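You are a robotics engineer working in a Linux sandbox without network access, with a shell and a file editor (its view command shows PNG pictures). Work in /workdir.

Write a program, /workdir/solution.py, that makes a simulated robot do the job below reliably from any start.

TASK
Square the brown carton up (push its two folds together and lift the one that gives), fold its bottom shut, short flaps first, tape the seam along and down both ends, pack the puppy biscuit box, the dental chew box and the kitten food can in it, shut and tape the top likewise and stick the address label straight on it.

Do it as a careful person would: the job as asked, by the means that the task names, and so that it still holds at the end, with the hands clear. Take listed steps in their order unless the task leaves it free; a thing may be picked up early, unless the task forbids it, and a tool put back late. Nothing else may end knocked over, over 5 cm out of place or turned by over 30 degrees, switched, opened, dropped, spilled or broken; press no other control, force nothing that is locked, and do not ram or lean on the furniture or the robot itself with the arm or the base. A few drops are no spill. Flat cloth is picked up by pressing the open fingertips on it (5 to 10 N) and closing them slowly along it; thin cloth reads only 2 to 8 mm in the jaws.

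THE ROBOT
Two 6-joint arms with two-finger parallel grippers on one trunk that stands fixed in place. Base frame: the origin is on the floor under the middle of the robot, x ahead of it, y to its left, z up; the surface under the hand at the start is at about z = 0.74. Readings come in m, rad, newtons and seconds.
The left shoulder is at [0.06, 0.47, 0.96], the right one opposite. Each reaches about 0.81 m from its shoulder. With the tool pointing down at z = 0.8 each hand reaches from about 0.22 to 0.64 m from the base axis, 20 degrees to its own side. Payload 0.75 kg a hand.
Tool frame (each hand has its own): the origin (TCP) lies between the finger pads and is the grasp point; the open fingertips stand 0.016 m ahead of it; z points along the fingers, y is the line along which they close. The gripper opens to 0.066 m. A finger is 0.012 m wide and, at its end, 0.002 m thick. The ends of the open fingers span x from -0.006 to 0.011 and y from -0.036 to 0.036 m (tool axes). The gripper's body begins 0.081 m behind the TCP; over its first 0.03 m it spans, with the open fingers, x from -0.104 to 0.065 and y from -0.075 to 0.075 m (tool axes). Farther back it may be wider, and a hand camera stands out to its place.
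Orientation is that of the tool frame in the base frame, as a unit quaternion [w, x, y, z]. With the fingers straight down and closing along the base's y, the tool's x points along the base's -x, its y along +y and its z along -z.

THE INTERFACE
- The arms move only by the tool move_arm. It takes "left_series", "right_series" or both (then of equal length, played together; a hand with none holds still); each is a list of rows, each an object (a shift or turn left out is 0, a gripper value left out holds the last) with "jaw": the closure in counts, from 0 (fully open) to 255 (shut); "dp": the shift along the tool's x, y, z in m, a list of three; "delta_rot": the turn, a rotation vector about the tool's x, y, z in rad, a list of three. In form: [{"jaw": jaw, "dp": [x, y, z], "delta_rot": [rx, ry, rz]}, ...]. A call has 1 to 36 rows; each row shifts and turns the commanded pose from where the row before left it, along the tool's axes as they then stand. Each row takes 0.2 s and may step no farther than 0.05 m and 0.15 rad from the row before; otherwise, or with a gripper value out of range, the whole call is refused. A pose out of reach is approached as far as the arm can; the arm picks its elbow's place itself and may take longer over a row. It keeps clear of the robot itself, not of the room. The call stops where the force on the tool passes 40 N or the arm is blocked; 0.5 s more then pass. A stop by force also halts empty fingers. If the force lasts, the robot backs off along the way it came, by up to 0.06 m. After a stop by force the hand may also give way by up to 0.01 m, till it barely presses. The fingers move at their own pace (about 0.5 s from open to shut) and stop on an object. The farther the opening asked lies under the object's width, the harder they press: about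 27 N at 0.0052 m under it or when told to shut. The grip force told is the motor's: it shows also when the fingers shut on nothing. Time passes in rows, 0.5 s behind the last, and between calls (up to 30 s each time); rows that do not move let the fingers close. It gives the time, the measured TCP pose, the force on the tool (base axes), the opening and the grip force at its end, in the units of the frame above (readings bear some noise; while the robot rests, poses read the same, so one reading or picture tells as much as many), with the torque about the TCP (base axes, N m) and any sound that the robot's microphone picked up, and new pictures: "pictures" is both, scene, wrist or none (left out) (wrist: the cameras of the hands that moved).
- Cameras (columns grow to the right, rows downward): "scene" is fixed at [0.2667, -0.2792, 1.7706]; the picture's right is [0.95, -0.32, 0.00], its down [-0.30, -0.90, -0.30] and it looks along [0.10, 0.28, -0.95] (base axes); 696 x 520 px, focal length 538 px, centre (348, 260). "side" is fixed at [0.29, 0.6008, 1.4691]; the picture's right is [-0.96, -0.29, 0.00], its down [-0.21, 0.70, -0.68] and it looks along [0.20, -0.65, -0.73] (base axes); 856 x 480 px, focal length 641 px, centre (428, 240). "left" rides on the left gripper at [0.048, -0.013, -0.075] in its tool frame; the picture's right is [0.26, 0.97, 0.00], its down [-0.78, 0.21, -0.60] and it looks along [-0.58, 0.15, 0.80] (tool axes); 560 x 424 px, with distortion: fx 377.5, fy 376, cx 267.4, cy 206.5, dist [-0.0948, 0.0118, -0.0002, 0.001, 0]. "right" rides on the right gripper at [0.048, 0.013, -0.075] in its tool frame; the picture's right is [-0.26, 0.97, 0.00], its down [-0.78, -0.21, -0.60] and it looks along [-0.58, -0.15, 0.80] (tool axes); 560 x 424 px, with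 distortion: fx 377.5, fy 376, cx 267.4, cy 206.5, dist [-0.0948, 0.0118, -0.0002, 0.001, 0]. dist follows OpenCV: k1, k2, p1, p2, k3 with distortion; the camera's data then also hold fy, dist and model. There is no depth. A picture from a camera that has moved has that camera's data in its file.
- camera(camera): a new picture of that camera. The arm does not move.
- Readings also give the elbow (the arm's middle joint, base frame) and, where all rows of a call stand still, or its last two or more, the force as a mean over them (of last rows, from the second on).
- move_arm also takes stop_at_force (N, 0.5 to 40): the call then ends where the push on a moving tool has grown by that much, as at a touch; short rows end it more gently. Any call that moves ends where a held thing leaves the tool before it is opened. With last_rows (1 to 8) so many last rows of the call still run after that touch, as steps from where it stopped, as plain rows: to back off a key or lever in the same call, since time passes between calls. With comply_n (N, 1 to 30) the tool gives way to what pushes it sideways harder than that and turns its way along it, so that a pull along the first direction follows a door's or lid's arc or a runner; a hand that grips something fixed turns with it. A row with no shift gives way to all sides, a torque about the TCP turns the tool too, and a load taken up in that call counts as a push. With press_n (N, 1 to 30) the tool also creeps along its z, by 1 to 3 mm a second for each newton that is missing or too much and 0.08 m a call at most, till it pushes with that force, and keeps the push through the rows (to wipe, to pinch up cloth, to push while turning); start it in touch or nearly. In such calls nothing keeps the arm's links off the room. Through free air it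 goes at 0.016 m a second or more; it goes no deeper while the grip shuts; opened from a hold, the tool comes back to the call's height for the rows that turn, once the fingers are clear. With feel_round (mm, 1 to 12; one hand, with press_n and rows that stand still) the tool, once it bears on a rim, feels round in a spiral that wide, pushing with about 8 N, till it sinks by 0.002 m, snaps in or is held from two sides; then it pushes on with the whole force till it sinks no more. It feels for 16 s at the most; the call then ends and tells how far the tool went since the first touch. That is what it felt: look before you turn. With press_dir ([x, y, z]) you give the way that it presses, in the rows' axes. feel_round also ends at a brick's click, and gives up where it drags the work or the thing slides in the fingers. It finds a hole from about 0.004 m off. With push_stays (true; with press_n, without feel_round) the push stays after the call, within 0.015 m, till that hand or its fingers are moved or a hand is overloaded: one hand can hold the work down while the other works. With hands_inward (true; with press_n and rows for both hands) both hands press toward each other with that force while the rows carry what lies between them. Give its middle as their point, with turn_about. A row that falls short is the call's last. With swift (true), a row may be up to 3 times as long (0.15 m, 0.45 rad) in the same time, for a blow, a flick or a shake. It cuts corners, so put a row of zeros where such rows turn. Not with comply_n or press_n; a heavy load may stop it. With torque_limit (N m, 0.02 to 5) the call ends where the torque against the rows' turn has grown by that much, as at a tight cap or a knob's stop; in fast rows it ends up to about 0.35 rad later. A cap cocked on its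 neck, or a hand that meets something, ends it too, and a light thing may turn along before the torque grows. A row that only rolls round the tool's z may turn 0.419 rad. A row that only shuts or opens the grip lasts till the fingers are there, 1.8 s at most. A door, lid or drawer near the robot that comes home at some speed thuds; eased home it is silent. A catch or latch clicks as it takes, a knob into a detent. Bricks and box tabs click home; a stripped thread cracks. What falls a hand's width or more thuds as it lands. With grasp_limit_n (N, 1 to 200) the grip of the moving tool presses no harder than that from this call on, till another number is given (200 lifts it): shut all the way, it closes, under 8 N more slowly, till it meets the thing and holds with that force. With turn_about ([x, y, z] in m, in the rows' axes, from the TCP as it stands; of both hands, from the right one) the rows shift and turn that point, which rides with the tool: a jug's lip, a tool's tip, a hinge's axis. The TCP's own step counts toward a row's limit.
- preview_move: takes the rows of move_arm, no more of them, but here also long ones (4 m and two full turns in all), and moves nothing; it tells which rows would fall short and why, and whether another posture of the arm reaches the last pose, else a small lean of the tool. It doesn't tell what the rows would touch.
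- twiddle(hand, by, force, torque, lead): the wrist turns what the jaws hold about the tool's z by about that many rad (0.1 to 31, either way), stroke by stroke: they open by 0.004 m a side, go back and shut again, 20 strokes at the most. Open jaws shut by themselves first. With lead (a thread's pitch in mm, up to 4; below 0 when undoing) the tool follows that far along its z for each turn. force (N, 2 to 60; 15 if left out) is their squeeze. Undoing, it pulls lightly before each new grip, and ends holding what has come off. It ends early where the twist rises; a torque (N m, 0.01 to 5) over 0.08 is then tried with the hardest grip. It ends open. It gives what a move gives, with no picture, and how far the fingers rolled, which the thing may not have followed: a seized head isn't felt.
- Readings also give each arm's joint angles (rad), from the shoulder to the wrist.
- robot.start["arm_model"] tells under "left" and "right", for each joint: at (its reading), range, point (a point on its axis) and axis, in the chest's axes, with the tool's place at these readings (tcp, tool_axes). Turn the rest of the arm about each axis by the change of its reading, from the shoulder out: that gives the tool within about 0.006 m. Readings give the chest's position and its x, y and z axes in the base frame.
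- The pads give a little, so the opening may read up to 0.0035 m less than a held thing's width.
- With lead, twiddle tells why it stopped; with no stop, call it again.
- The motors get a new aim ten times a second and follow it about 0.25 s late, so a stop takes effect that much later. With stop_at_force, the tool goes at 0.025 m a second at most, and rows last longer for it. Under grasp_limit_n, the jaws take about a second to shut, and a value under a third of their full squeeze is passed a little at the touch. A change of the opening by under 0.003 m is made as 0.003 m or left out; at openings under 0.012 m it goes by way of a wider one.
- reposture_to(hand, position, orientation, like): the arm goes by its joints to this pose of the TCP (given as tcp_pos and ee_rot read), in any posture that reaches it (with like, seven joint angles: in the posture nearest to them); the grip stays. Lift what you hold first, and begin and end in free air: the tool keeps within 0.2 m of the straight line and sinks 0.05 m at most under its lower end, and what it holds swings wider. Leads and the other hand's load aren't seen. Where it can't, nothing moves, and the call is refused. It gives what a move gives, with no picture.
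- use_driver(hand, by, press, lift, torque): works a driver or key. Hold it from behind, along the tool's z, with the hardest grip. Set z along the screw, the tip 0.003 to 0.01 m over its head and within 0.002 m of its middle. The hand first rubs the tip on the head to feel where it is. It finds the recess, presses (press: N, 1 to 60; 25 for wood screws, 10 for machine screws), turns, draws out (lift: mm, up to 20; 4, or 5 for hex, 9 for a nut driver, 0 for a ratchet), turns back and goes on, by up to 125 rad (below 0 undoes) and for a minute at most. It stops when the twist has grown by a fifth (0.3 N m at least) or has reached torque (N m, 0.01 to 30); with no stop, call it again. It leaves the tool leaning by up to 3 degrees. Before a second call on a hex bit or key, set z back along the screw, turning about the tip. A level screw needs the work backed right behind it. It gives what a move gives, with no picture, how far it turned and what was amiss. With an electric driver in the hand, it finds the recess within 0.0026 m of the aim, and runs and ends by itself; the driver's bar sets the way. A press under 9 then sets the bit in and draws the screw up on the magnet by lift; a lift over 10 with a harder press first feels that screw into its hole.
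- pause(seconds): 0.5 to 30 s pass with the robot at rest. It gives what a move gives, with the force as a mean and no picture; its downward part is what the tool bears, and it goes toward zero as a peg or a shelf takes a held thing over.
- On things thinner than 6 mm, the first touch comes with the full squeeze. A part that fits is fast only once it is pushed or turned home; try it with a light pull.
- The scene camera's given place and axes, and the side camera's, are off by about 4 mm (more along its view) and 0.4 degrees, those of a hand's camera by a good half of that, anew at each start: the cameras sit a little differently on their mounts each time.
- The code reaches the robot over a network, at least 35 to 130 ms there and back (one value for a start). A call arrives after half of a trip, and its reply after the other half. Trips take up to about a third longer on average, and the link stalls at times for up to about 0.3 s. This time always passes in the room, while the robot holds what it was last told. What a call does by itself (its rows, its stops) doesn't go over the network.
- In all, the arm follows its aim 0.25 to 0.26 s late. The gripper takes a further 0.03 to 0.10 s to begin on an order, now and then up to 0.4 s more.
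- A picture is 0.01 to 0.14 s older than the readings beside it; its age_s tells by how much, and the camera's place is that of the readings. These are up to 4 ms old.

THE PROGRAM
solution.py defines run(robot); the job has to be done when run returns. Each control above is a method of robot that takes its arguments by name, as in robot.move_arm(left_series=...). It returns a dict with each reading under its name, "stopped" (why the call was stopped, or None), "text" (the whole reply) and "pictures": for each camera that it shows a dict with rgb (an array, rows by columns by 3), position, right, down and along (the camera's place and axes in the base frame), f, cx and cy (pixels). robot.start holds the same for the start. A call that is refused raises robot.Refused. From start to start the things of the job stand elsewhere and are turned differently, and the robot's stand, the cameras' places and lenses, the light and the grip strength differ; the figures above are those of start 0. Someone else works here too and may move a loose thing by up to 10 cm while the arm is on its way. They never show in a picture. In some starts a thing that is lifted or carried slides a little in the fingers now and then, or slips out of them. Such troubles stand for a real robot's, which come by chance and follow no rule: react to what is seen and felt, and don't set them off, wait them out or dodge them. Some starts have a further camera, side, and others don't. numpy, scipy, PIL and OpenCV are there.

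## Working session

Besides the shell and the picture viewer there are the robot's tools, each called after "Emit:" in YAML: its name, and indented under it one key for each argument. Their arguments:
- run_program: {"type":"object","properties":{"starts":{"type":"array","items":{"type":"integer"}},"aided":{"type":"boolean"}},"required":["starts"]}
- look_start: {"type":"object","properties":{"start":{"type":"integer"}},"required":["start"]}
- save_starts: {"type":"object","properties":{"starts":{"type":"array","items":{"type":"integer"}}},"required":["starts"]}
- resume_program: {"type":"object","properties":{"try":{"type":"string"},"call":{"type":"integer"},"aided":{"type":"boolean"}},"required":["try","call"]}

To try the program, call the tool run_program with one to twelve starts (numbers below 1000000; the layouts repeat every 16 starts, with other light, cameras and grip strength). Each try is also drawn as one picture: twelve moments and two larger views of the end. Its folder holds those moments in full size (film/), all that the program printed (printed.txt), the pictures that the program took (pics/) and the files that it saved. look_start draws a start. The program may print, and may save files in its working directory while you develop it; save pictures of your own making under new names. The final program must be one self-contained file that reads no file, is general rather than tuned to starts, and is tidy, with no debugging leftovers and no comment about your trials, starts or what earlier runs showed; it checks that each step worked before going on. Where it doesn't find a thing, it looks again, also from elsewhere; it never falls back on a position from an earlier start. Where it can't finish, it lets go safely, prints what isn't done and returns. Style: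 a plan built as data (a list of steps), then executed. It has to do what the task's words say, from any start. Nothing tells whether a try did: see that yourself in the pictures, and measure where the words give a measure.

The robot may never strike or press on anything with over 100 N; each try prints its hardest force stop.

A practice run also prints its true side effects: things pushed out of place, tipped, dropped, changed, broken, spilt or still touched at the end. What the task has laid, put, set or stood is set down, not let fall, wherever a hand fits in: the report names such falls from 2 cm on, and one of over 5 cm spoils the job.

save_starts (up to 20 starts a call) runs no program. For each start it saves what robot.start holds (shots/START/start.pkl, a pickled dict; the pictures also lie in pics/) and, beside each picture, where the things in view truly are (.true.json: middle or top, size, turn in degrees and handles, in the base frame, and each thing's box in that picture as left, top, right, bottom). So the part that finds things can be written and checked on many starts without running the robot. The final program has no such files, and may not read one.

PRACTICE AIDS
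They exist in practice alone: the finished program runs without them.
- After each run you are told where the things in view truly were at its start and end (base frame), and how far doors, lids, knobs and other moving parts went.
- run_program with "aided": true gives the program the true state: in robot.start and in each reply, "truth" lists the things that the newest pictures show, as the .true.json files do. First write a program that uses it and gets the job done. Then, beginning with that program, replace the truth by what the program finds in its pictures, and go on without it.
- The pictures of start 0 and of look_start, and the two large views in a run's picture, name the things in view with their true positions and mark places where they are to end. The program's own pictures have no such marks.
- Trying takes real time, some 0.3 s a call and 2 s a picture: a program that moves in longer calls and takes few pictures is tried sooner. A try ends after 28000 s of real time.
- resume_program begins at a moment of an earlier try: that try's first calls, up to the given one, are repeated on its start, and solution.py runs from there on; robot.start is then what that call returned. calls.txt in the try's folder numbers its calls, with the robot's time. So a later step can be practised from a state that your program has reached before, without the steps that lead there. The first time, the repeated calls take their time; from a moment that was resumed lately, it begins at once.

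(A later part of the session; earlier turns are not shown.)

View /workdir/shots/0/pics/000_scene.png

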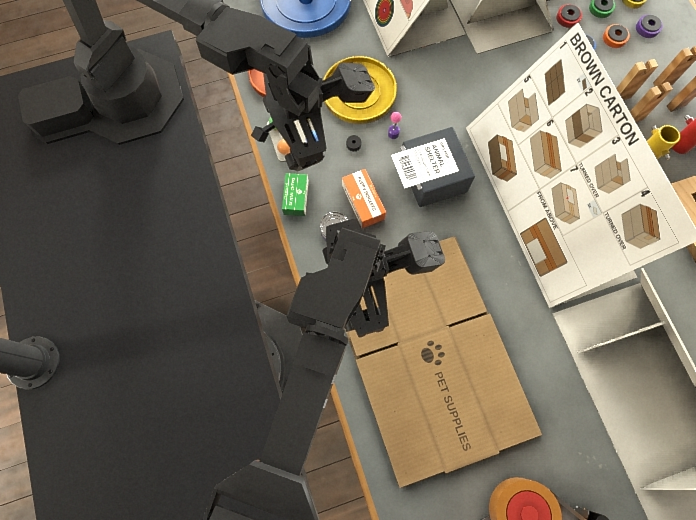

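```bash
cd /workdir; mkdir -p v; python3 -c "
from PIL import Image
for k in range(2):
    W=Image.new('RGB',(696*3,520*3))
    for i in range(8):
        im=Image.open(f'shots/{k*8+i}/pics/000_scene.png'); 
        W.paste(im,((i%3)*696,(i//3)*520))
    W.save(f'v/sc{k}.png')
"
python3 -c "
import json,glob,pickle
for s in range(16):
    T={}
    for c in ['scene','side','left','right']:
        try: d=json.load(open(f'shots/{s}/pics/000_{c}.true.json'))
        except: continue
        for t in d['things']: T[t['name']]=t
    print('---',s, json.load(open(f'shots/{s}/pics/000_scene.json')))
    for n,t in T.items():
        if 'flap' in n or 'wall' in n: continue
        print('   ',n,{k:v for k,v in t.items() if k not in('name','box')})
"
```

```text
--- 0 {'position': [0.2667, -0.2792, 1.7706], 'right': [0.9476, -0.3195, 0.0], 'down': [-0.305, -0.9046, -0.2979], 'along': [0.0952, 0.2823, -0.9546], 'f': 537.7, 'cx': 348.0, 'cy': 260.0, 'age_s': 0.043}
    brown carton {'centre': [0.46, -0.113, 0.742], 'size': [0.24, 0.101, 0.004], 'yaw': -90.0, 'tilt': 0, 'foot_top_z': [0.74, 0.743]}
    puppy biscuit box {'centre': [0.445, 0.137, 0.759], 'size': [0.105, 0.052, 0.038], 'yaw': -86.0, 'tilt': 0, 'foot_top_z': [0.74, 0.778]}
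    brown carton inside {'top': [0.415, -0.113, 0.828], 'size': [0.228, 0.158], 'yaw': -90.0}
    dental chew box {'centre': [0.316, 0.192, 0.756], 'size': [0.08, 0.045, 0.032], 'yaw': 68.0, 'tilt': 0, 'foot_top_z': [0.74, 0.772]}
    kitten food can {'centre': [0.369, 0.095, 0.759], 'size': [0.056, 0.056, 0.038], 'yaw': -88.0, 'tilt': 0, 'foot_top_z': [0.74, 0.778]}
    address label {'centre': [0.575, 0.147, 0.815], 'size': [0.076, 0.114, 0.0], 'yaw': -90.0, 'tilt': 0, 'foot_top_z': [0.814, 0.816]}
    orange ball {'centre': [0.327, 0.301, 0.762], 'size': [0.032, 0.032, 0.032], 'yaw': -90.0, 'tilt': 0, 'foot_top_z': [0.746, 0.778]}
    blue ball {'centre': [0.389, 0.301, 0.762], 'size': [0.032, 0.032, 0.032], 'yaw': -90.0, 'tilt': 0, 'foot_top_z': [0.746, 0.778]}
    thumb nut {'centre': [0.47, 0.27, 0.747], 'size': [0.032, 0.032, 0.014], 'yaw': -90.0, 'tilt': 0, 'foot_top_z': [0.74, 0.754]}
--- 1 {'position': [-0.0289, -1.2103, 1.1945], 'right': [0.9462, -0.3235, 0.0], 'down': [-0.0829, -0.2426, -0.9666], 'along': [0.3127, 0.9146, -0.2564], 'f': 714.3, 'cx': 348.0, 'cy': 260.0, 'age_s': 0.072}
    brown carton {'centre': [0.46, -0.113, 0.742], 'size': [0.24, 0.101, 0.004], 'yaw': -90.0, 'tilt': 0, 'foot_top_z': [0.74, 0.743]}
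    puppy biscuit box {'centre': [0.481, 0.086, 0.759], 'size': [0.105, 0.052, 0.038], 'yaw': 70.0, 'tilt': 0, 'foot_top_z': [0.74, 0.778]}
    brown carton inside {'top': [0.415, -0.113, 0.828], 'size': [0.228, 0.158], 'yaw': -90.0}
    dental chew box {'centre': [0.313, 0.223, 0.756], 'size': [0.08, 0.045, 0.032], 'yaw': 93.0, 'tilt': 0, 'foot_top_z': [0.74, 0.772]}
    kitten food can {'centre': [0.317, 0.087, 0.759], 'size': [0.056, 0.056, 0.038], 'yaw': 77.0, 'tilt': 0, 'foot_top_z': [0.74, 0.778]}
    address label {'centre': [0.575, 0.147, 0.815], 'size': [0.076, 0.114, 0.0], 'yaw': -90.0, 'tilt': 0, 'foot_top_z': [0.814, 0.816]}
    orange ball {'centre': [0.327, 0.301, 0.762], 'size': [0.032, 0.032, 0.032], 'yaw': -90.0, 'tilt': 0, 'foot_top_z': [0.746, 0.778]}
    blue ball {'centre': [0.389, 0.301, 0.762], 'size': [0.032, 0.032, 0.032], 'yaw': -90.0, 'tilt': 0, 'foot_top_z': [0.746, 0.778]}
--- 2 {'position': [0.0101, -0.1377, 1.7482], 'right': [0.1091, -0.994, 0.0], 'down': [-0.9187, -0.1008, -0.3819], 'along': [0.3796, 0.0416, -0.9242], 'f': 608.3, 'cx': 348.0, 'cy': 260.0, 'age_s': 0.115}
    brown carton {'centre': [0.412, -0.149, 0.742], 'size': [0.24, 0.101, 0.004], 'yaw': -92.0, 'tilt': 0, 'foot_top_z': [0.74, 0.743]}
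    puppy biscuit box {'centre': [0.422, 0.121, 0.759], 'size': [0.105, 0.052, 0.038], 'yaw': 24.0, 'tilt': 0, 'foot_top_z': [0.74, 0.778]}
    brown carton inside {'top': [0.368, -0.147, 0.828], 'size': [0.228, 0.158], 'yaw': -92.0}
    dental chew box {'centre': [0.388, 0.031, 0.756], 'size': [0.08, 0.045, 0.032], 'yaw': -9.0, 'tilt': 0, 'foot_top_z': [0.74, 0.772]}
    kitten food can {'centre': [0.287, 0.036, 0.759], 'size': [0.056, 0.056, 0.038], 'yaw': -108.0, 'tilt': 0, 'foot_top_z': [0.74, 0.778]}
    address label {'centre': [0.535, 0.052, 0.815], 'size': [0.076, 0.114, 0.0], 'yaw': -94.0, 'tilt': 0, 'foot_top_z': [0.814, 0.816]}
    blue ball {'centre': [0.339, 0.251, 0.762], 'size': [0.032, 0.032, 0.032], 'yaw': -90.0, 'tilt': 0, 'foot_top_z': [0.746, 0.778]}
    thumb nut {'centre': [0.42, 0.221, 0.747], 'size': [0.032, 0.032, 0.014], 'yaw': -90.0, 'tilt': 0, 'foot_top_z': [0.74, 0.754]}
    orange ball {'centre': [0.277, 0.251, 0.762], 'size': [0.032, 0.032, 0.032], 'yaw': -90.0, 'tilt': 0, 'foot_top_z': [0.746, 0.778]}
    pompom teaser {'centre': [0.51, 0.217, 0.778], 'size': [0.024, 0.024, 0.077], 'yaw': -90.0, 'tilt': 0, 'foot_top_z': [0.74, 0.817]}
    label feeder {'centre': [0.561, 0.051, 0.777], 'size': [0.12, 0.118, 0.075], 'yaw': -94.0, 'tilt': 0, 'foot_top_z': [0.74, 0.815]}
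--- 3 {'position': [0.632, 0.0185, 1.8081], 'right': [-0.1559, 0.9878, 0.0], 'down': [0.9699, 0.1531, -0.1894], 'along': [-0.1871, -0.0295, -0.9819], 'f': 454.0, 'cx': 348.0, 'cy': 260.0, 'age_s': 0.096}
    brown carton {'centre': [0.373, -0.189, 0.742], 'size': [0.24, 0.101, 0.004], 'yaw': -88.0, 'tilt': 0, 'foot_top_z': [0.74, 0.743]}
    puppy biscuit box {'centre': [0.408, 0.07, 0.759], 'size': [0.105, 0.052, 0.038], 'yaw': -117.0, 'tilt': 0, 'foot_top_z': [0.74, 0.778]}
    brown carton inside {'top': [0.328, -0.191, 0.828], 'size': [0.228, 0.158], 'yaw': -88.0}
    dental chew box {'centre': [0.319, 0.175, 0.756], 'size': [0.08, 0.045, 0.032], 'yaw': -173.0, 'tilt': 0, 'foot_top_z': [0.74, 0.772]}
    kitten food can {'centre': [0.293, 0.07, 0.759], 'size': [0.056, 0.056, 0.038], 'yaw': -81.0, 'tilt': 0, 'foot_top_z': [0.74, 0.778]}
    address label {'centre': [0.544, 0.124, 0.815], 'size': [0.076, 0.114, 0.0], 'yaw': -95.0, 'tilt': 0, 'foot_top_z': [0.814, 0.816]}
    blue ball {'centre': [0.339, 0.251, 0.762], 'size': [0.032, 0.032, 0.032], 'yaw': -90.0, 'tilt': 0, 'foot_top_z': [0.746, 0.778]}
    thumb nut {'centre': [0.42, 0.221, 0.747], 'size': [0.032, 0.032, 0.014], 'yaw': -90.0, 'tilt': 0, 'foot_top_z': [0.74, 0.754]}
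    orange ball {'centre': [0.277, 0.251, 0.762], 'size': [0.032, 0.032, 0.032], 'yaw': -90.0, 'tilt': 0, 'foot_top_z': [0.746, 0.778]}
    pompom teaser {'centre': [0.51, 0.217, 0.778], 'size': [0.024, 0.024, 0.077], 'yaw': -90.0, 'tilt': 0, 'foot_top_z': [0.74, 0.817]}
    label feeder {'centre': [0.57, 0.121, 0.777], 'size': [0.12, 0.118, 0.075], 'yaw': -95.0, 'tilt': 0, 'foot_top_z': [0.74, 0.815]}
    ball stand {'centre': [0.308, 0.283, 0.744], 'size': [0.104, 0.104, 0.008], 'yaw': -90.0, 'tilt': 0, 'foot_top_z': [0.74, 0.748]}
    yellow ball {'centre': [0.339, 0.313, 0.762], 'size': [0.032, 0.032, 0.032], 'yaw': -90.0, 'tilt': 0, 'foot_top_z': [0.746, 0.778]}
--- 4 {'position': [0.1958, 0.0408, 1.8118], 'right': [0.0945, -0.9955, 0.0], 'down': [-0.9738, -0.0924, -0.2078], 'along': [0.2069, 0.0196, -0.9782], 'f': 579.8, 'cx': 348.0, 'cy': 260.0, 'age_s': 0.046}
    brown carton {'centre': [0.493, -0.005, 0.742], 'size': [0.24, 0.101, 0.004], 'yaw': -84.0, 'tilt': 0, 'foot_top_z': [0.74, 0.743]}
    puppy biscuit box {'centre': [0.467, 0.215, 0.759], 'size': [0.105, 0.052, 0.038], 'yaw': -90.0, 'tilt': 0, 'foot_top_z': [0.74, 0.778]}
    brown carton inside {'top': [0.449, -0.009, 0.828], 'size': [0.228, 0.158], 'yaw': -84.0}
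    dental chew box {'centre': [0.362, 0.3, 0.756], 'size': [0.08, 0.045, 0.032], 'yaw': -76.0, 'tilt': 0, 'foot_top_z': [0.74, 0.772]}
    kitten food can {'centre': [0.325, 0.179, 0.759], 'size': [0.056, 0.056, 0.038], 'yaw': -85.0, 'tilt': 0, 'foot_top_z': [0.74, 0.778]}
    address label {'centre': [0.555, 0.2, 0.815], 'size': [0.076, 0.114, 0.0], 'yaw': -87.0, 'tilt': 0, 'foot_top_z': [0.814, 0.816]}
    orange ball {'centre': [0.327, 0.401, 0.762], 'size': [0.032, 0.032, 0.032], 'yaw': -90.0, 'tilt': 0, 'foot_top_z': [0.746, 0.778]}
    blue ball {'centre': [0.389, 0.401, 0.762], 'size': [0.032, 0.032, 0.032], 'yaw': -90.0, 'tilt': 0, 'foot_top_z': [0.746, 0.778]}
    green ball {'centre': [0.327, 0.463, 0.762], 'size': [0.032, 0.032, 0.032], 'yaw': -90.0, 'tilt': 0, 'foot_top_z': [0.746, 0.778]}
    yellow ball {'centre': [0.389, 0.463, 0.762], 'size': [0.032, 0.032, 0.032], 'yaw': -90.0, 'tilt': 0, 'foot_top_z': [0.746, 0.778]}
    thumb nut {'centre': [0.47, 0.37, 0.747], 'size': [0.032, 0.032, 0.014], 'yaw': -90.0, 'tilt': 0, 'foot_top_z': [0.74, 0.754]}
--- 5 {'position': [-0.1717, 0.5076, 1.2767], 'right': [-0.6419, -0.7668, 0.0], 'down': [-0.3803, 0.3184, -0.8683], 'along': [0.6658, -0.5574, -0.496], 'f': 714.3, 'cx': 348.0, 'cy': 260.0, 'age_s': 0.117}
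    brown carton {'centre': [0.46, -0.113, 0.742], 'size': [0.24, 0.101, 0.004], 'yaw': -90.0, 'tilt': 0, 'foot_top_z': [0.74, 0.743]}
    puppy biscuit box {'centre': [0.464, 0.168, 0.759], 'size': [0.105, 0.052, 0.038], 'yaw': -101.0, 'tilt': 0, 'foot_top_z': [0.74, 0.778]}
    brown carton inside {'top': [0.415, -0.113, 0.828], 'size': [0.228, 0.158], 'yaw': -90.0}
    dental chew box {'centre': [0.31, 0.194, 0.756], 'size': [0.08, 0.045, 0.032], 'yaw': 70.0, 'tilt': 0, 'foot_top_z': [0.74, 0.772]}
    kitten food can {'centre': [0.343, 0.049, 0.759], 'size': [0.056, 0.056, 0.038], 'yaw': 113.0, 'tilt': 0, 'foot_top_z': [0.74, 0.778]}
    address label {'centre': [0.575, 0.147, 0.815], 'size': [0.076, 0.114, 0.0], 'yaw': -90.0, 'tilt': 0, 'foot_top_z': [0.814, 0.816]}
    blue ball {'centre': [0.389, 0.301, 0.762], 'size': [0.032, 0.032, 0.032], 'yaw': -90.0, 'tilt': 0, 'foot_top_z': [0.746, 0.778]}
    orange ball {'centre': [0.327, 0.301, 0.762], 'size': [0.032, 0.032, 0.032], 'yaw': -90.0, 'tilt': 0, 'foot_top_z': [0.746, 0.778]}
    thumb nut {'centre': [0.47, 0.27, 0.747], 'size': [0.032, 0.032, 0.014], 'yaw': -90.0, 'tilt': 0, 'foot_top_z': [0.74, 0.754]}
    yellow ball {'centre': [0.389, 0.363, 0.762], 'size': [0.032, 0.032, 0.032], 'yaw': -90.0, 'tilt': 0, 'foot_top_z': [0.746, 0.778]}
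    green ball {'centre': [0.327, 0.363, 0.762], 'size': [0.032, 0.032, 0.032], 'yaw': -90.0, 'tilt': 0, 'foot_top_z': [0.746, 0.778]}
    ball stand {'centre': [0.358, 0.332, 0.744], 'size': [0.104, 0.104, 0.008], 'yaw': -90.0, 'tilt': 0, 'foot_top_z': [0.74, 0.748]}
    pompom teaser {'centre': [0.56, 0.267, 0.778], 'size': [0.024, 0.024, 0.077], 'yaw': -90.0, 'tilt': 0, 'foot_top_z': [0.74, 0.817]}
    label feeder {'centre': [0.601, 0.147, 0.777], 'size': [0.12, 0.118, 0.075], 'yaw': -90.0, 'tilt': 0, 'foot_top_z': [0.74, 0.815]}
--- 6 {'position': [0.1419, -0.9083, 1.2379], 'right': [0.962, -0.273, 0.0], 'down': [-0.124, -0.4371, -0.8908], 'along': [0.2432, 0.857, -0.4543], 'f': 638.2, 'cx': 348.0, 'cy': 260.0, 'age_s': 0.097}
    brown carton {'centre': [0.372, -0.172, 0.742], 'size': [0.24, 0.101, 0.004], 'yaw': -92.0, 'tilt': 0, 'foot_top_z': [0.74, 0.743]}
    puppy biscuit box {'centre': [0.402, 0.034, 0.759], 'size': [0.105, 0.052, 0.038], 'yaw': -146.0, 'tilt': 0, 'foot_top_z': [0.74, 0.778]}
    brown carton inside {'top': [0.327, -0.17, 0.828], 'size': [0.228, 0.158], 'yaw': -92.0}
    dental chew box {'centre': [0.351, 0.153, 0.756], 'size': [0.08, 0.045, 0.032], 'yaw': 117.0, 'tilt': 0, 'foot_top_z': [0.74, 0.772]}
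    kitten food can {'centre': [0.289, 0.048, 0.759], 'size': [0.056, 0.056, 0.038], 'yaw': -75.0, 'tilt': 0, 'foot_top_z': [0.74, 0.778]}
    address label {'centre': [0.529, 0.061, 0.815], 'size': [0.076, 0.114, 0.0], 'yaw': -82.0, 'tilt': 0, 'foot_top_z': [0.814, 0.816]}
--- 7 {'position': [0.2943, 0.2002, 1.768], 'right': [-0.6994, -0.7147, 0.0], 'down': [-0.703, 0.6879, -0.1805], 'along': [0.129, -0.1263, -0.9836], 'f': 504.2, 'cx': 348.0, 'cy': 260.0, 'age_s': 0.026}
    brown carton {'centre': [0.444, -0.113, 0.742], 'size': [0.24, 0.101, 0.004], 'yaw': -96.0, 'tilt': 0, 'foot_top_z': [0.74, 0.743]}
    puppy biscuit box {'centre': [0.48, 0.149, 0.759], 'size': [0.105, 0.052, 0.038], 'yaw': 88.0, 'tilt': 0, 'foot_top_z': [0.74, 0.778]}
    brown carton inside {'top': [0.4, -0.109, 0.828], 'size': [0.228, 0.158], 'yaw': -96.0}
    dental chew box {'centre': [0.335, 0.221, 0.756], 'size': [0.08, 0.045, 0.032], 'yaw': 1.0, 'tilt': 0, 'foot_top_z': [0.74, 0.772]}
    kitten food can {'centre': [0.356, 0.087, 0.759], 'size': [0.056, 0.056, 0.038], 'yaw': 114.0, 'tilt': 0, 'foot_top_z': [0.74, 0.778]}
    address label {'centre': [0.595, 0.13, 0.815], 'size': [0.076, 0.114, 0.0], 'yaw': -105.0, 'tilt': 0, 'foot_top_z': [0.814, 0.816]}
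    blue ball {'centre': [0.389, 0.301, 0.762], 'size': [0.032, 0.032, 0.032], 'yaw': -90.0, 'tilt': 0, 'foot_top_z': [0.746, 0.778]}
    orange ball {'centre': [0.327, 0.301, 0.762], 'size': [0.032, 0.032, 0.032], 'yaw': -90.0, 'tilt': 0, 'foot_top_z': [0.746, 0.778]}
    yellow ball {'centre': [0.389, 0.363, 0.762], 'size': [0.032, 0.032, 0.032], 'yaw': -90.0, 'tilt': 0, 'foot_top_z': [0.746, 0.778]}
    thumb nut {'centre': [0.47, 0.27, 0.747], 'size': [0.032, 0.032, 0.014], 'yaw': -90.0, 'tilt': 0, 'foot_top_z': [0.74, 0.754]}
    green ball {'centre': [0.327, 0.363, 0.762], 'size': [0.032, 0.032, 0.032], 'yaw': -90.0, 'tilt': 0, 'foot_top_z': [0.746, 0.778]}
    ball stand {'centre': [0.358, 0.332, 0.744], 'size': [0.104, 0.104, 0.008], 'yaw': -90.0, 'tilt': 0, 'foot_top_z': [0.74, 0.748]}
--- 8 {'position': [0.1656, -0.9168, 1.2915], 'right': [0.9597, -0.2812, 0.0], 'down': [-0.1312, -0.4477, -0.8845], 'along': [0.2487, 0.8488, -0.4665], 'f': 657.0, 'cx': 348.0, 'cy': 260.0, 'age_s': 0.052}
    brown carton {'centre': [0.433, -0.139, 0.742], 'size': [0.24, 0.101, 0.004], 'yaw': -71.0, 'tilt': 0, 'foot_top_z': [0.74, 0.743]}
    puppy biscuit box {'centre': [0.424, 0.103, 0.759], 'size': [0.105, 0.052, 0.038], 'yaw': 88.0, 'tilt': 0, 'foot_top_z': [0.74, 0.778]}
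    brown carton inside {'top': [0.391, -0.153, 0.828], 'size': [0.228, 0.158], 'yaw': -71.0}
    dental chew box {'centre': [0.39, 0.22, 0.756], 'size': [0.08, 0.045, 0.032], 'yaw': 153.0, 'tilt': 0, 'foot_top_z': [0.74, 0.772]}
    kitten food can {'centre': [0.318, 0.08, 0.759], 'size': [0.056, 0.056, 0.038], 'yaw': -88.0, 'tilt': 0, 'foot_top_z': [0.74, 0.778]}
    address label {'centre': [0.604, 0.088, 0.815], 'size': [0.076, 0.114, 0.0], 'yaw': -84.0, 'tilt': 0, 'foot_top_z': [0.814, 0.816]}
    orange ball {'centre': [0.327, 0.301, 0.762], 'size': [0.032, 0.032, 0.032], 'yaw': -90.0, 'tilt': 0, 'foot_top_z': [0.746, 0.778]}
    blue ball {'centre': [0.389, 0.301, 0.762], 'size': [0.032, 0.032, 0.032], 'yaw': -90.0, 'tilt': 0, 'foot_top_z': [0.746, 0.778]}
--- 9 {'position': [0.2816, -0.1874, 1.7993], 'right': [0.8775, -0.4796, 0.0], 'down': [-0.4724, -0.8643, -0.1727], 'along': [0.0828, 0.1516, -0.985], 'f': 522.8, 'cx': 348.0, 'cy': 260.0, 'age_s': 0.102}
    brown carton {'centre': [0.423, -0.127, 0.742], 'size': [0.24, 0.101, 0.004], 'yaw': -87.0, 'tilt': 0, 'foot_top_z': [0.74, 0.743]}
    puppy biscuit box {'centre': [0.477, 0.121, 0.759], 'size': [0.105, 0.052, 0.038], 'yaw': 15.0, 'tilt': 0, 'foot_top_z': [0.74, 0.778]}
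    brown carton inside {'top': [0.379, -0.129, 0.828], 'size': [0.228, 0.158], 'yaw': -87.0}
    dental chew box {'centre': [0.33, 0.197, 0.756], 'size': [0.08, 0.045, 0.032], 'yaw': -179.0, 'tilt': 0, 'foot_top_z': [0.74, 0.772]}
    kitten food can {'centre': [0.342, 0.096, 0.759], 'size': [0.056, 0.056, 0.038], 'yaw': 113.0, 'tilt': 0, 'foot_top_z': [0.74, 0.778]}
    address label {'centre': [0.601, 0.118, 0.815], 'size': [0.076, 0.114, 0.0], 'yaw': -100.0, 'tilt': 0, 'foot_top_z': [0.814, 0.816]}
    orange ball {'centre': [0.327, 0.301, 0.762], 'size': [0.032, 0.032, 0.032], 'yaw': -90.0, 'tilt': 0, 'foot_top_z': [0.746, 0.778]}
    blue ball {'centre': [0.389, 0.301, 0.762], 'size': [0.032, 0.032, 0.032], 'yaw': -90.0, 'tilt': 0, 'foot_top_z': [0.746, 0.778]}
    green ball {'centre': [0.327, 0.363, 0.762], 'size': [0.032, 0.032, 0.032], 'yaw': -90.0, 'tilt': 0, 'foot_top_z': [0.746, 0.778]}
    ball stand {'centre': [0.358, 0.333, 0.744], 'size': [0.104, 0.104, 0.008], 'yaw': -90.0, 'tilt': 0, 'foot_top_z': [0.74, 0.748]}
    thumb nut {'centre': [0.47, 0.271, 0.747], 'size': [0.032, 0.032, 0.014], 'yaw': -90.0, 'tilt': 0, 'foot_top_z': [0.74, 0.754]}
    yellow ball {'centre': [0.389, 0.363, 0.762], 'size': [0.032, 0.032, 0.032], 'yaw': -90.0, 'tilt': 0, 'foot_top_z': [0.746, 0.778]}
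    pompom teaser {'centre': [0.56, 0.267, 0.778], 'size': [0.024, 0.024, 0.077], 'yaw': -90.0, 'tilt': 0, 'foot_top_z': [0.74, 0.817]}
--- 10 {'position': [0.1987, -0.0487, 1.768], 'right': [-0.2171, -0.9762, 0.0], 'down': [-0.9643, 0.2145, -0.1551], 'along': [0.1514, -0.0337, -0.9879], 'f': 495.3, 'cx': 348.0, 'cy': 260.0, 'age_s': 0.049}
    brown carton {'centre': [0.441, -0.136, 0.742], 'size': [0.24, 0.101, 0.004], 'yaw': -93.0, 'tilt': 0, 'foot_top_z': [0.74, 0.743]}
    puppy biscuit box {'centre': [0.417, 0.115, 0.759], 'size': [0.105, 0.052, 0.038], 'yaw': 126.0, 'tilt': 0, 'foot_top_z': [0.74, 0.778]}
    brown carton inside {'top': [0.396, -0.133, 0.828], 'size': [0.228, 0.158], 'yaw': -93.0}
    dental chew box {'centre': [0.303, 0.148, 0.756], 'size': [0.08, 0.045, 0.032], 'yaw': 15.0, 'tilt': 0, 'foot_top_z': [0.74, 0.772]}
    kitten food can {'centre': [0.295, 0.04, 0.759], 'size': [0.056, 0.056, 0.038], 'yaw': -127.0, 'tilt': 0, 'foot_top_z': [0.74, 0.778]}
    address label {'centre': [0.534, 0.087, 0.815], 'size': [0.076, 0.114, 0.0], 'yaw': -106.0, 'tilt': 0, 'foot_top_z': [0.814, 0.816]}
    orange ball {'centre': [0.277, 0.251, 0.762], 'size': [0.032, 0.032, 0.032], 'yaw': -90.0, 'tilt': 0, 'foot_top_z': [0.746, 0.778]}
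    blue ball {'centre': [0.339, 0.251, 0.762], 'size': [0.032, 0.032, 0.032], 'yaw': -90.0, 'tilt': 0, 'foot_top_z': [0.746, 0.778]}
--- 11 {'position': [0.0691, -0.9655, 1.1898], 'right': [0.9393, -0.3432, 0.0], 'down': [-0.1225, -0.3353, -0.9341], 'along': [0.3206, 0.8774, -0.357], 'f': 712.9, 'cx': 348.0, 'cy': 260.0, 'age_s': 0.094}
    brown carton {'centre': [0.369, -0.159, 0.742], 'size': [0.24, 0.101, 0.004], 'yaw': -76.0, 'tilt': 0, 'foot_top_z': [0.74, 0.743]}
    puppy biscuit box {'centre': [0.486, 0.105, 0.759], 'size': [0.105, 0.052, 0.038], 'yaw': -74.0, 'tilt': 0, 'foot_top_z': [0.74, 0.778]}
    brown carton inside {'top': [0.325, -0.169, 0.828], 'size': [0.228, 0.158], 'yaw': -76.0}
    dental chew box {'centre': [0.349, 0.145, 0.756], 'size': [0.08, 0.045, 0.032], 'yaw': 7.0, 'tilt': 0, 'foot_top_z': [0.74, 0.772]}
    kitten food can {'centre': [0.328, 0.036, 0.759], 'size': [0.056, 0.056, 0.038], 'yaw': 60.0, 'tilt': 0, 'foot_top_z': [0.74, 0.778]}
    address label {'centre': [0.597, 0.083, 0.815], 'size': [0.076, 0.114, 0.0], 'yaw': -98.0, 'tilt': 0, 'foot_top_z': [0.814, 0.816]}
    orange ball {'centre': [0.327, 0.301, 0.762], 'size': [0.032, 0.032, 0.032], 'yaw': -90.0, 'tilt': 0, 'foot_top_z': [0.746, 0.778]}
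    blue ball {'centre': [0.389, 0.301, 0.762], 'size': [0.032, 0.032, 0.032], 'yaw': -90.0, 'tilt': 0, 'foot_top_z': [0.746, 0.778]}
    thumb nut {'centre': [0.47, 0.27, 0.747], 'size': [0.032, 0.032, 0.014], 'yaw': -90.0, 'tilt': 0, 'foot_top_z': [0.74, 0.754]}
    ball stand {'centre': [0.358, 0.332, 0.744], 'size': [0.104, 0.104, 0.008], 'yaw': -90.0, 'tilt': 0, 'foot_top_z': [0.74, 0.748]}
    green ball {'centre': [0.327, 0.363, 0.762], 'size': [0.032, 0.032, 0.032], 'yaw': -90.0, 'tilt': 0, 'foot_top_z': [0.746, 0.778]}
    yellow ball {'centre': [0.389, 0.363, 0.762], 'size': [0.032, 0.032, 0.032], 'yaw': -90.0, 'tilt': 0, 'foot_top_z': [0.746, 0.778]}
--- 12 {'position': [-0.336, -0.5747, 1.3091], 'right': [0.6325, -0.7745, 0.0], 'down': [-0.3262, -0.2664, -0.907], 'along': [0.7025, 0.5737, -0.4211], 'f': 622.9, 'cx': 348.0, 'cy': 260.0, 'age_s': 0.098}
    brown carton {'centre': [0.435, -0.103, 0.742], 'size': [0.24, 0.101, 0.004], 'yaw': -69.0, 'tilt': 0, 'foot_top_z': [0.74, 0.743]}
    puppy biscuit box {'centre': [0.431, 0.142, 0.759], 'size': [0.105, 0.052, 0.038], 'yaw': 103.0, 'tilt': 0, 'foot_top_z': [0.74, 0.778]}
    brown carton inside {'top': [0.393, -0.119, 0.828], 'size': [0.228, 0.158], 'yaw': -69.0}
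    dental chew box {'centre': [0.334, 0.251, 0.756], 'size': [0.08, 0.045, 0.032], 'yaw': -136.0, 'tilt': 0, 'foot_top_z': [0.74, 0.772]}
    kitten food can {'centre': [0.282, 0.023, 0.759], 'size': [0.056, 0.056, 0.038], 'yaw': -78.0, 'tilt': 0, 'foot_top_z': [0.74, 0.778]}
    address label {'centre': [0.536, 0.151, 0.815], 'size': [0.076, 0.114, 0.0], 'yaw': -85.0, 'tilt': 0, 'foot_top_z': [0.814, 0.816]}
    blue ball {'centre': [0.339, 0.351, 0.762], 'size': [0.032, 0.032, 0.032], 'yaw': -90.0, 'tilt': 0, 'foot_top_z': [0.746, 0.778]}
--- 13 {'position': [0.15, 0.0983, 1.7705], 'right': [-0.2264, -0.974, 0.0], 'down': [-0.9449, 0.2196, -0.2428], 'along': [0.2365, -0.055, -0.9701], 'f': 536.6, 'cx': 348.0, 'cy': 260.0, 'age_s': 0.016}
    brown carton {'centre': [0.404, -0.143, 0.742], 'size': [0.24, 0.101, 0.004], 'yaw': -89.0, 'tilt': 0, 'foot_top_z': [0.74, 0.743]}
    puppy biscuit box {'centre': [0.454, 0.124, 0.759], 'size': [0.105, 0.052, 0.038], 'yaw': 76.0, 'tilt': 0, 'foot_top_z': [0.74, 0.778]}
    brown carton inside {'top': [0.359, -0.144, 0.828], 'size': [0.228, 0.158], 'yaw': -89.0}
    dental chew box {'centre': [0.379, 0.229, 0.756], 'size': [0.08, 0.045, 0.032], 'yaw': 4.0, 'tilt': 0, 'foot_top_z': [0.74, 0.772]}
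    kitten food can {'centre': [0.322, 0.077, 0.759], 'size': [0.056, 0.056, 0.038], 'yaw': -58.0, 'tilt': 0, 'foot_top_z': [0.74, 0.778]}
    address label {'centre': [0.564, 0.118, 0.815], 'size': [0.076, 0.114, 0.0], 'yaw': -97.0, 'tilt': 0, 'foot_top_z': [0.814, 0.816]}
    blue ball {'centre': [0.389, 0.301, 0.762], 'size': [0.032, 0.032, 0.032], 'yaw': -90.0, 'tilt': 0, 'foot_top_z': [0.746, 0.778]}
    orange ball {'centre': [0.327, 0.301, 0.762], 'size': [0.032, 0.032, 0.032], 'yaw': -90.0, 'tilt': 0, 'foot_top_z': [0.746, 0.778]}
    thumb nut {'centre': [0.47, 0.27, 0.747], 'size': [0.032, 0.032, 0.014], 'yaw': -90.0, 'tilt': 0, 'foot_top_z': [0.74, 0.754]}
    ball stand {'centre': [0.358, 0.332, 0.744], 'size': [0.104, 0.104, 0.008], 'yaw': -90.0, 'tilt': 0, 'foot_top_z': [0.74, 0.748]}
    yellow ball {'centre': [0.389, 0.363, 0.762], 'size': [0.032, 0.032, 0.032], 'yaw': -90.0, 'tilt': 0, 'foot_top_z': [0.746, 0.778]}
    pompom teaser {'centre': [0.56, 0.267, 0.778], 'size': [0.024, 0.024, 0.077], 'yaw': -90.0, 'tilt': 0, 'foot_top_z': [0.74, 0.817]}
    green ball {'centre': [0.327, 0.363, 0.762], 'size': [0.032, 0.032, 0.032], 'yaw': -90.0, 'tilt': 0, 'foot_top_z': [0.746, 0.778]}
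    label feeder {'centre': [0.59, 0.115, 0.777], 'size': [0.12, 0.118, 0.075], 'yaw': -97.0, 'tilt': 0, 'foot_top_z': [0.74, 0.815]}
--- 14 {'position': [0.2987, -0.1439, 1.8224], 'right': [0.6453, -0.7639, 0.0], 'down': [-0.7435, -0.6281, -0.2293], 'along': [0.1752, 0.148, -0.9733], 'f': 593.4, 'cx': 348.0, 'cy': 260.0, 'age_s': 0.086}
    brown carton {'centre': [0.454, -0.135, 0.742], 'size': [0.24, 0.101, 0.004], 'yaw': -78.0, 'tilt': 0, 'foot_top_z': [0.74, 0.743]}
    puppy biscuit box {'centre': [0.427, 0.101, 0.759], 'size': [0.105, 0.052, 0.038], 'yaw': 179.0, 'tilt': 0, 'foot_top_z': [0.74, 0.778]}
    brown carton inside {'top': [0.411, -0.145, 0.828], 'size': [0.228, 0.158], 'yaw': -78.0}
    dental chew box {'centre': [0.403, 0.199, 0.756], 'size': [0.08, 0.045, 0.032], 'yaw': 12.0, 'tilt': 0, 'foot_top_z': [0.74, 0.772]}
    kitten food can {'centre': [0.319, 0.054, 0.759], 'size': [0.056, 0.056, 0.038], 'yaw': 163.0, 'tilt': 0, 'foot_top_z': [0.74, 0.778]}
    address label {'centre': [0.594, 0.129, 0.815], 'size': [0.076, 0.114, 0.0], 'yaw': -90.0, 'tilt': 0, 'foot_top_z': [0.814, 0.816]}
    orange ball {'centre': [0.327, 0.301, 0.762], 'size': [0.032, 0.032, 0.032], 'yaw': -90.0, 'tilt': 0, 'foot_top_z': [0.746, 0.778]}
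    blue ball {'centre': [0.389, 0.301, 0.762], 'size': [0.032, 0.032, 0.032], 'yaw': -90.0, 'tilt': 0, 'foot_top_z': [0.746, 0.778]}
    thumb nut {'centre': [0.47, 0.27, 0.747], 'size': [0.032, 0.032, 0.014], 'yaw': -90.0, 'tilt': 0, 'foot_top_z': [0.74, 0.754]}
    ball stand {'centre': [0.358, 0.332, 0.744], 'size': [0.104, 0.104, 0.008], 'yaw': -90.0, 'tilt': 0, 'foot_top_z': [0.74, 0.748]}
    green ball {'centre': [0.327, 0.363, 0.762], 'size': [0.032, 0.032, 0.032], 'yaw': -90.0, 'tilt': 0, 'foot_top_z': [0.746, 0.778]}
--- 15 {'position': [-0.4187, 0.7057, 1.3718], 'right': [-0.6385, -0.7697, 0.0], 'down': [-0.3346, 0.2776, -0.9006], 'along': [0.6931, -0.575, -0.4348], 'f': 714.3, 'cx': 348.0, 'cy': 260.0, 'age_s': 0.106}
    brown carton {'centre': [0.451, -0.134, 0.742], 'size': [0.24, 0.101, 0.004], 'yaw': -92.0, 'tilt': 0, 'foot_top_z': [0.74, 0.743]}
    puppy biscuit box {'centre': [0.478, 0.13, 0.759], 'size': [0.105, 0.052, 0.038], 'yaw': 35.0, 'tilt': 0, 'foot_top_z': [0.74, 0.778]}
    brown carton inside {'top': [0.407, -0.132, 0.828], 'size': [0.228, 0.158], 'yaw': -92.0}
    dental chew box {'centre': [0.333, 0.212, 0.756], 'size': [0.08, 0.045, 0.032], 'yaw': 117.0, 'tilt': 0, 'foot_top_z': [0.74, 0.772]}
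    kitten food can {'centre': [0.363, 0.093, 0.759], 'size': [0.056, 0.056, 0.038], 'yaw': -91.0, 'tilt': 0, 'foot_top_z': [0.74, 0.778]}
    address label {'centre': [0.596, 0.11, 0.815], 'size': [0.076, 0.114, 0.0], 'yaw': -81.0, 'tilt': 0, 'foot_top_z': [0.814, 0.816]}
    orange ball {'centre': [0.327, 0.301, 0.762], 'size': [0.032, 0.032, 0.032], 'yaw': -90.0, 'tilt': 0, 'foot_top_z': [0.746, 0.778]}
    blue ball {'centre': [0.389, 0.301, 0.762], 'size': [0.032, 0.032, 0.032], 'yaw': -90.0, 'tilt': 0, 'foot_top_z': [0.746, 0.778]}
    green ball {'centre': [0.327, 0.363, 0.762], 'size': [0.032, 0.032, 0.032], 'yaw': -90.0, 'tilt': 0, 'foot_top_z': [0.746, 0.778]}
    ball stand {'centre': [0.358, 0.332, 0.744], 'size': [0.104, 0.104, 0.008], 'yaw': -90.0, 'tilt': 0, 'foot_top_z': [0.74, 0.748]}
    yellow ball {'centre': [0.389, 0.363, 0.762], 'size': [0.032, 0.032, 0.032], 'yaw': -90.0, 'tilt': 0, 'foot_top_z': [0.746, 0.778]}
    thumb nut {'centre': [0.47, 0.27, 0.747], 'size': [0.032, 0.032, 0.014], 'yaw': -90.0, 'tilt': 0, 'foot_top_z': [0.74, 0.754]}
```

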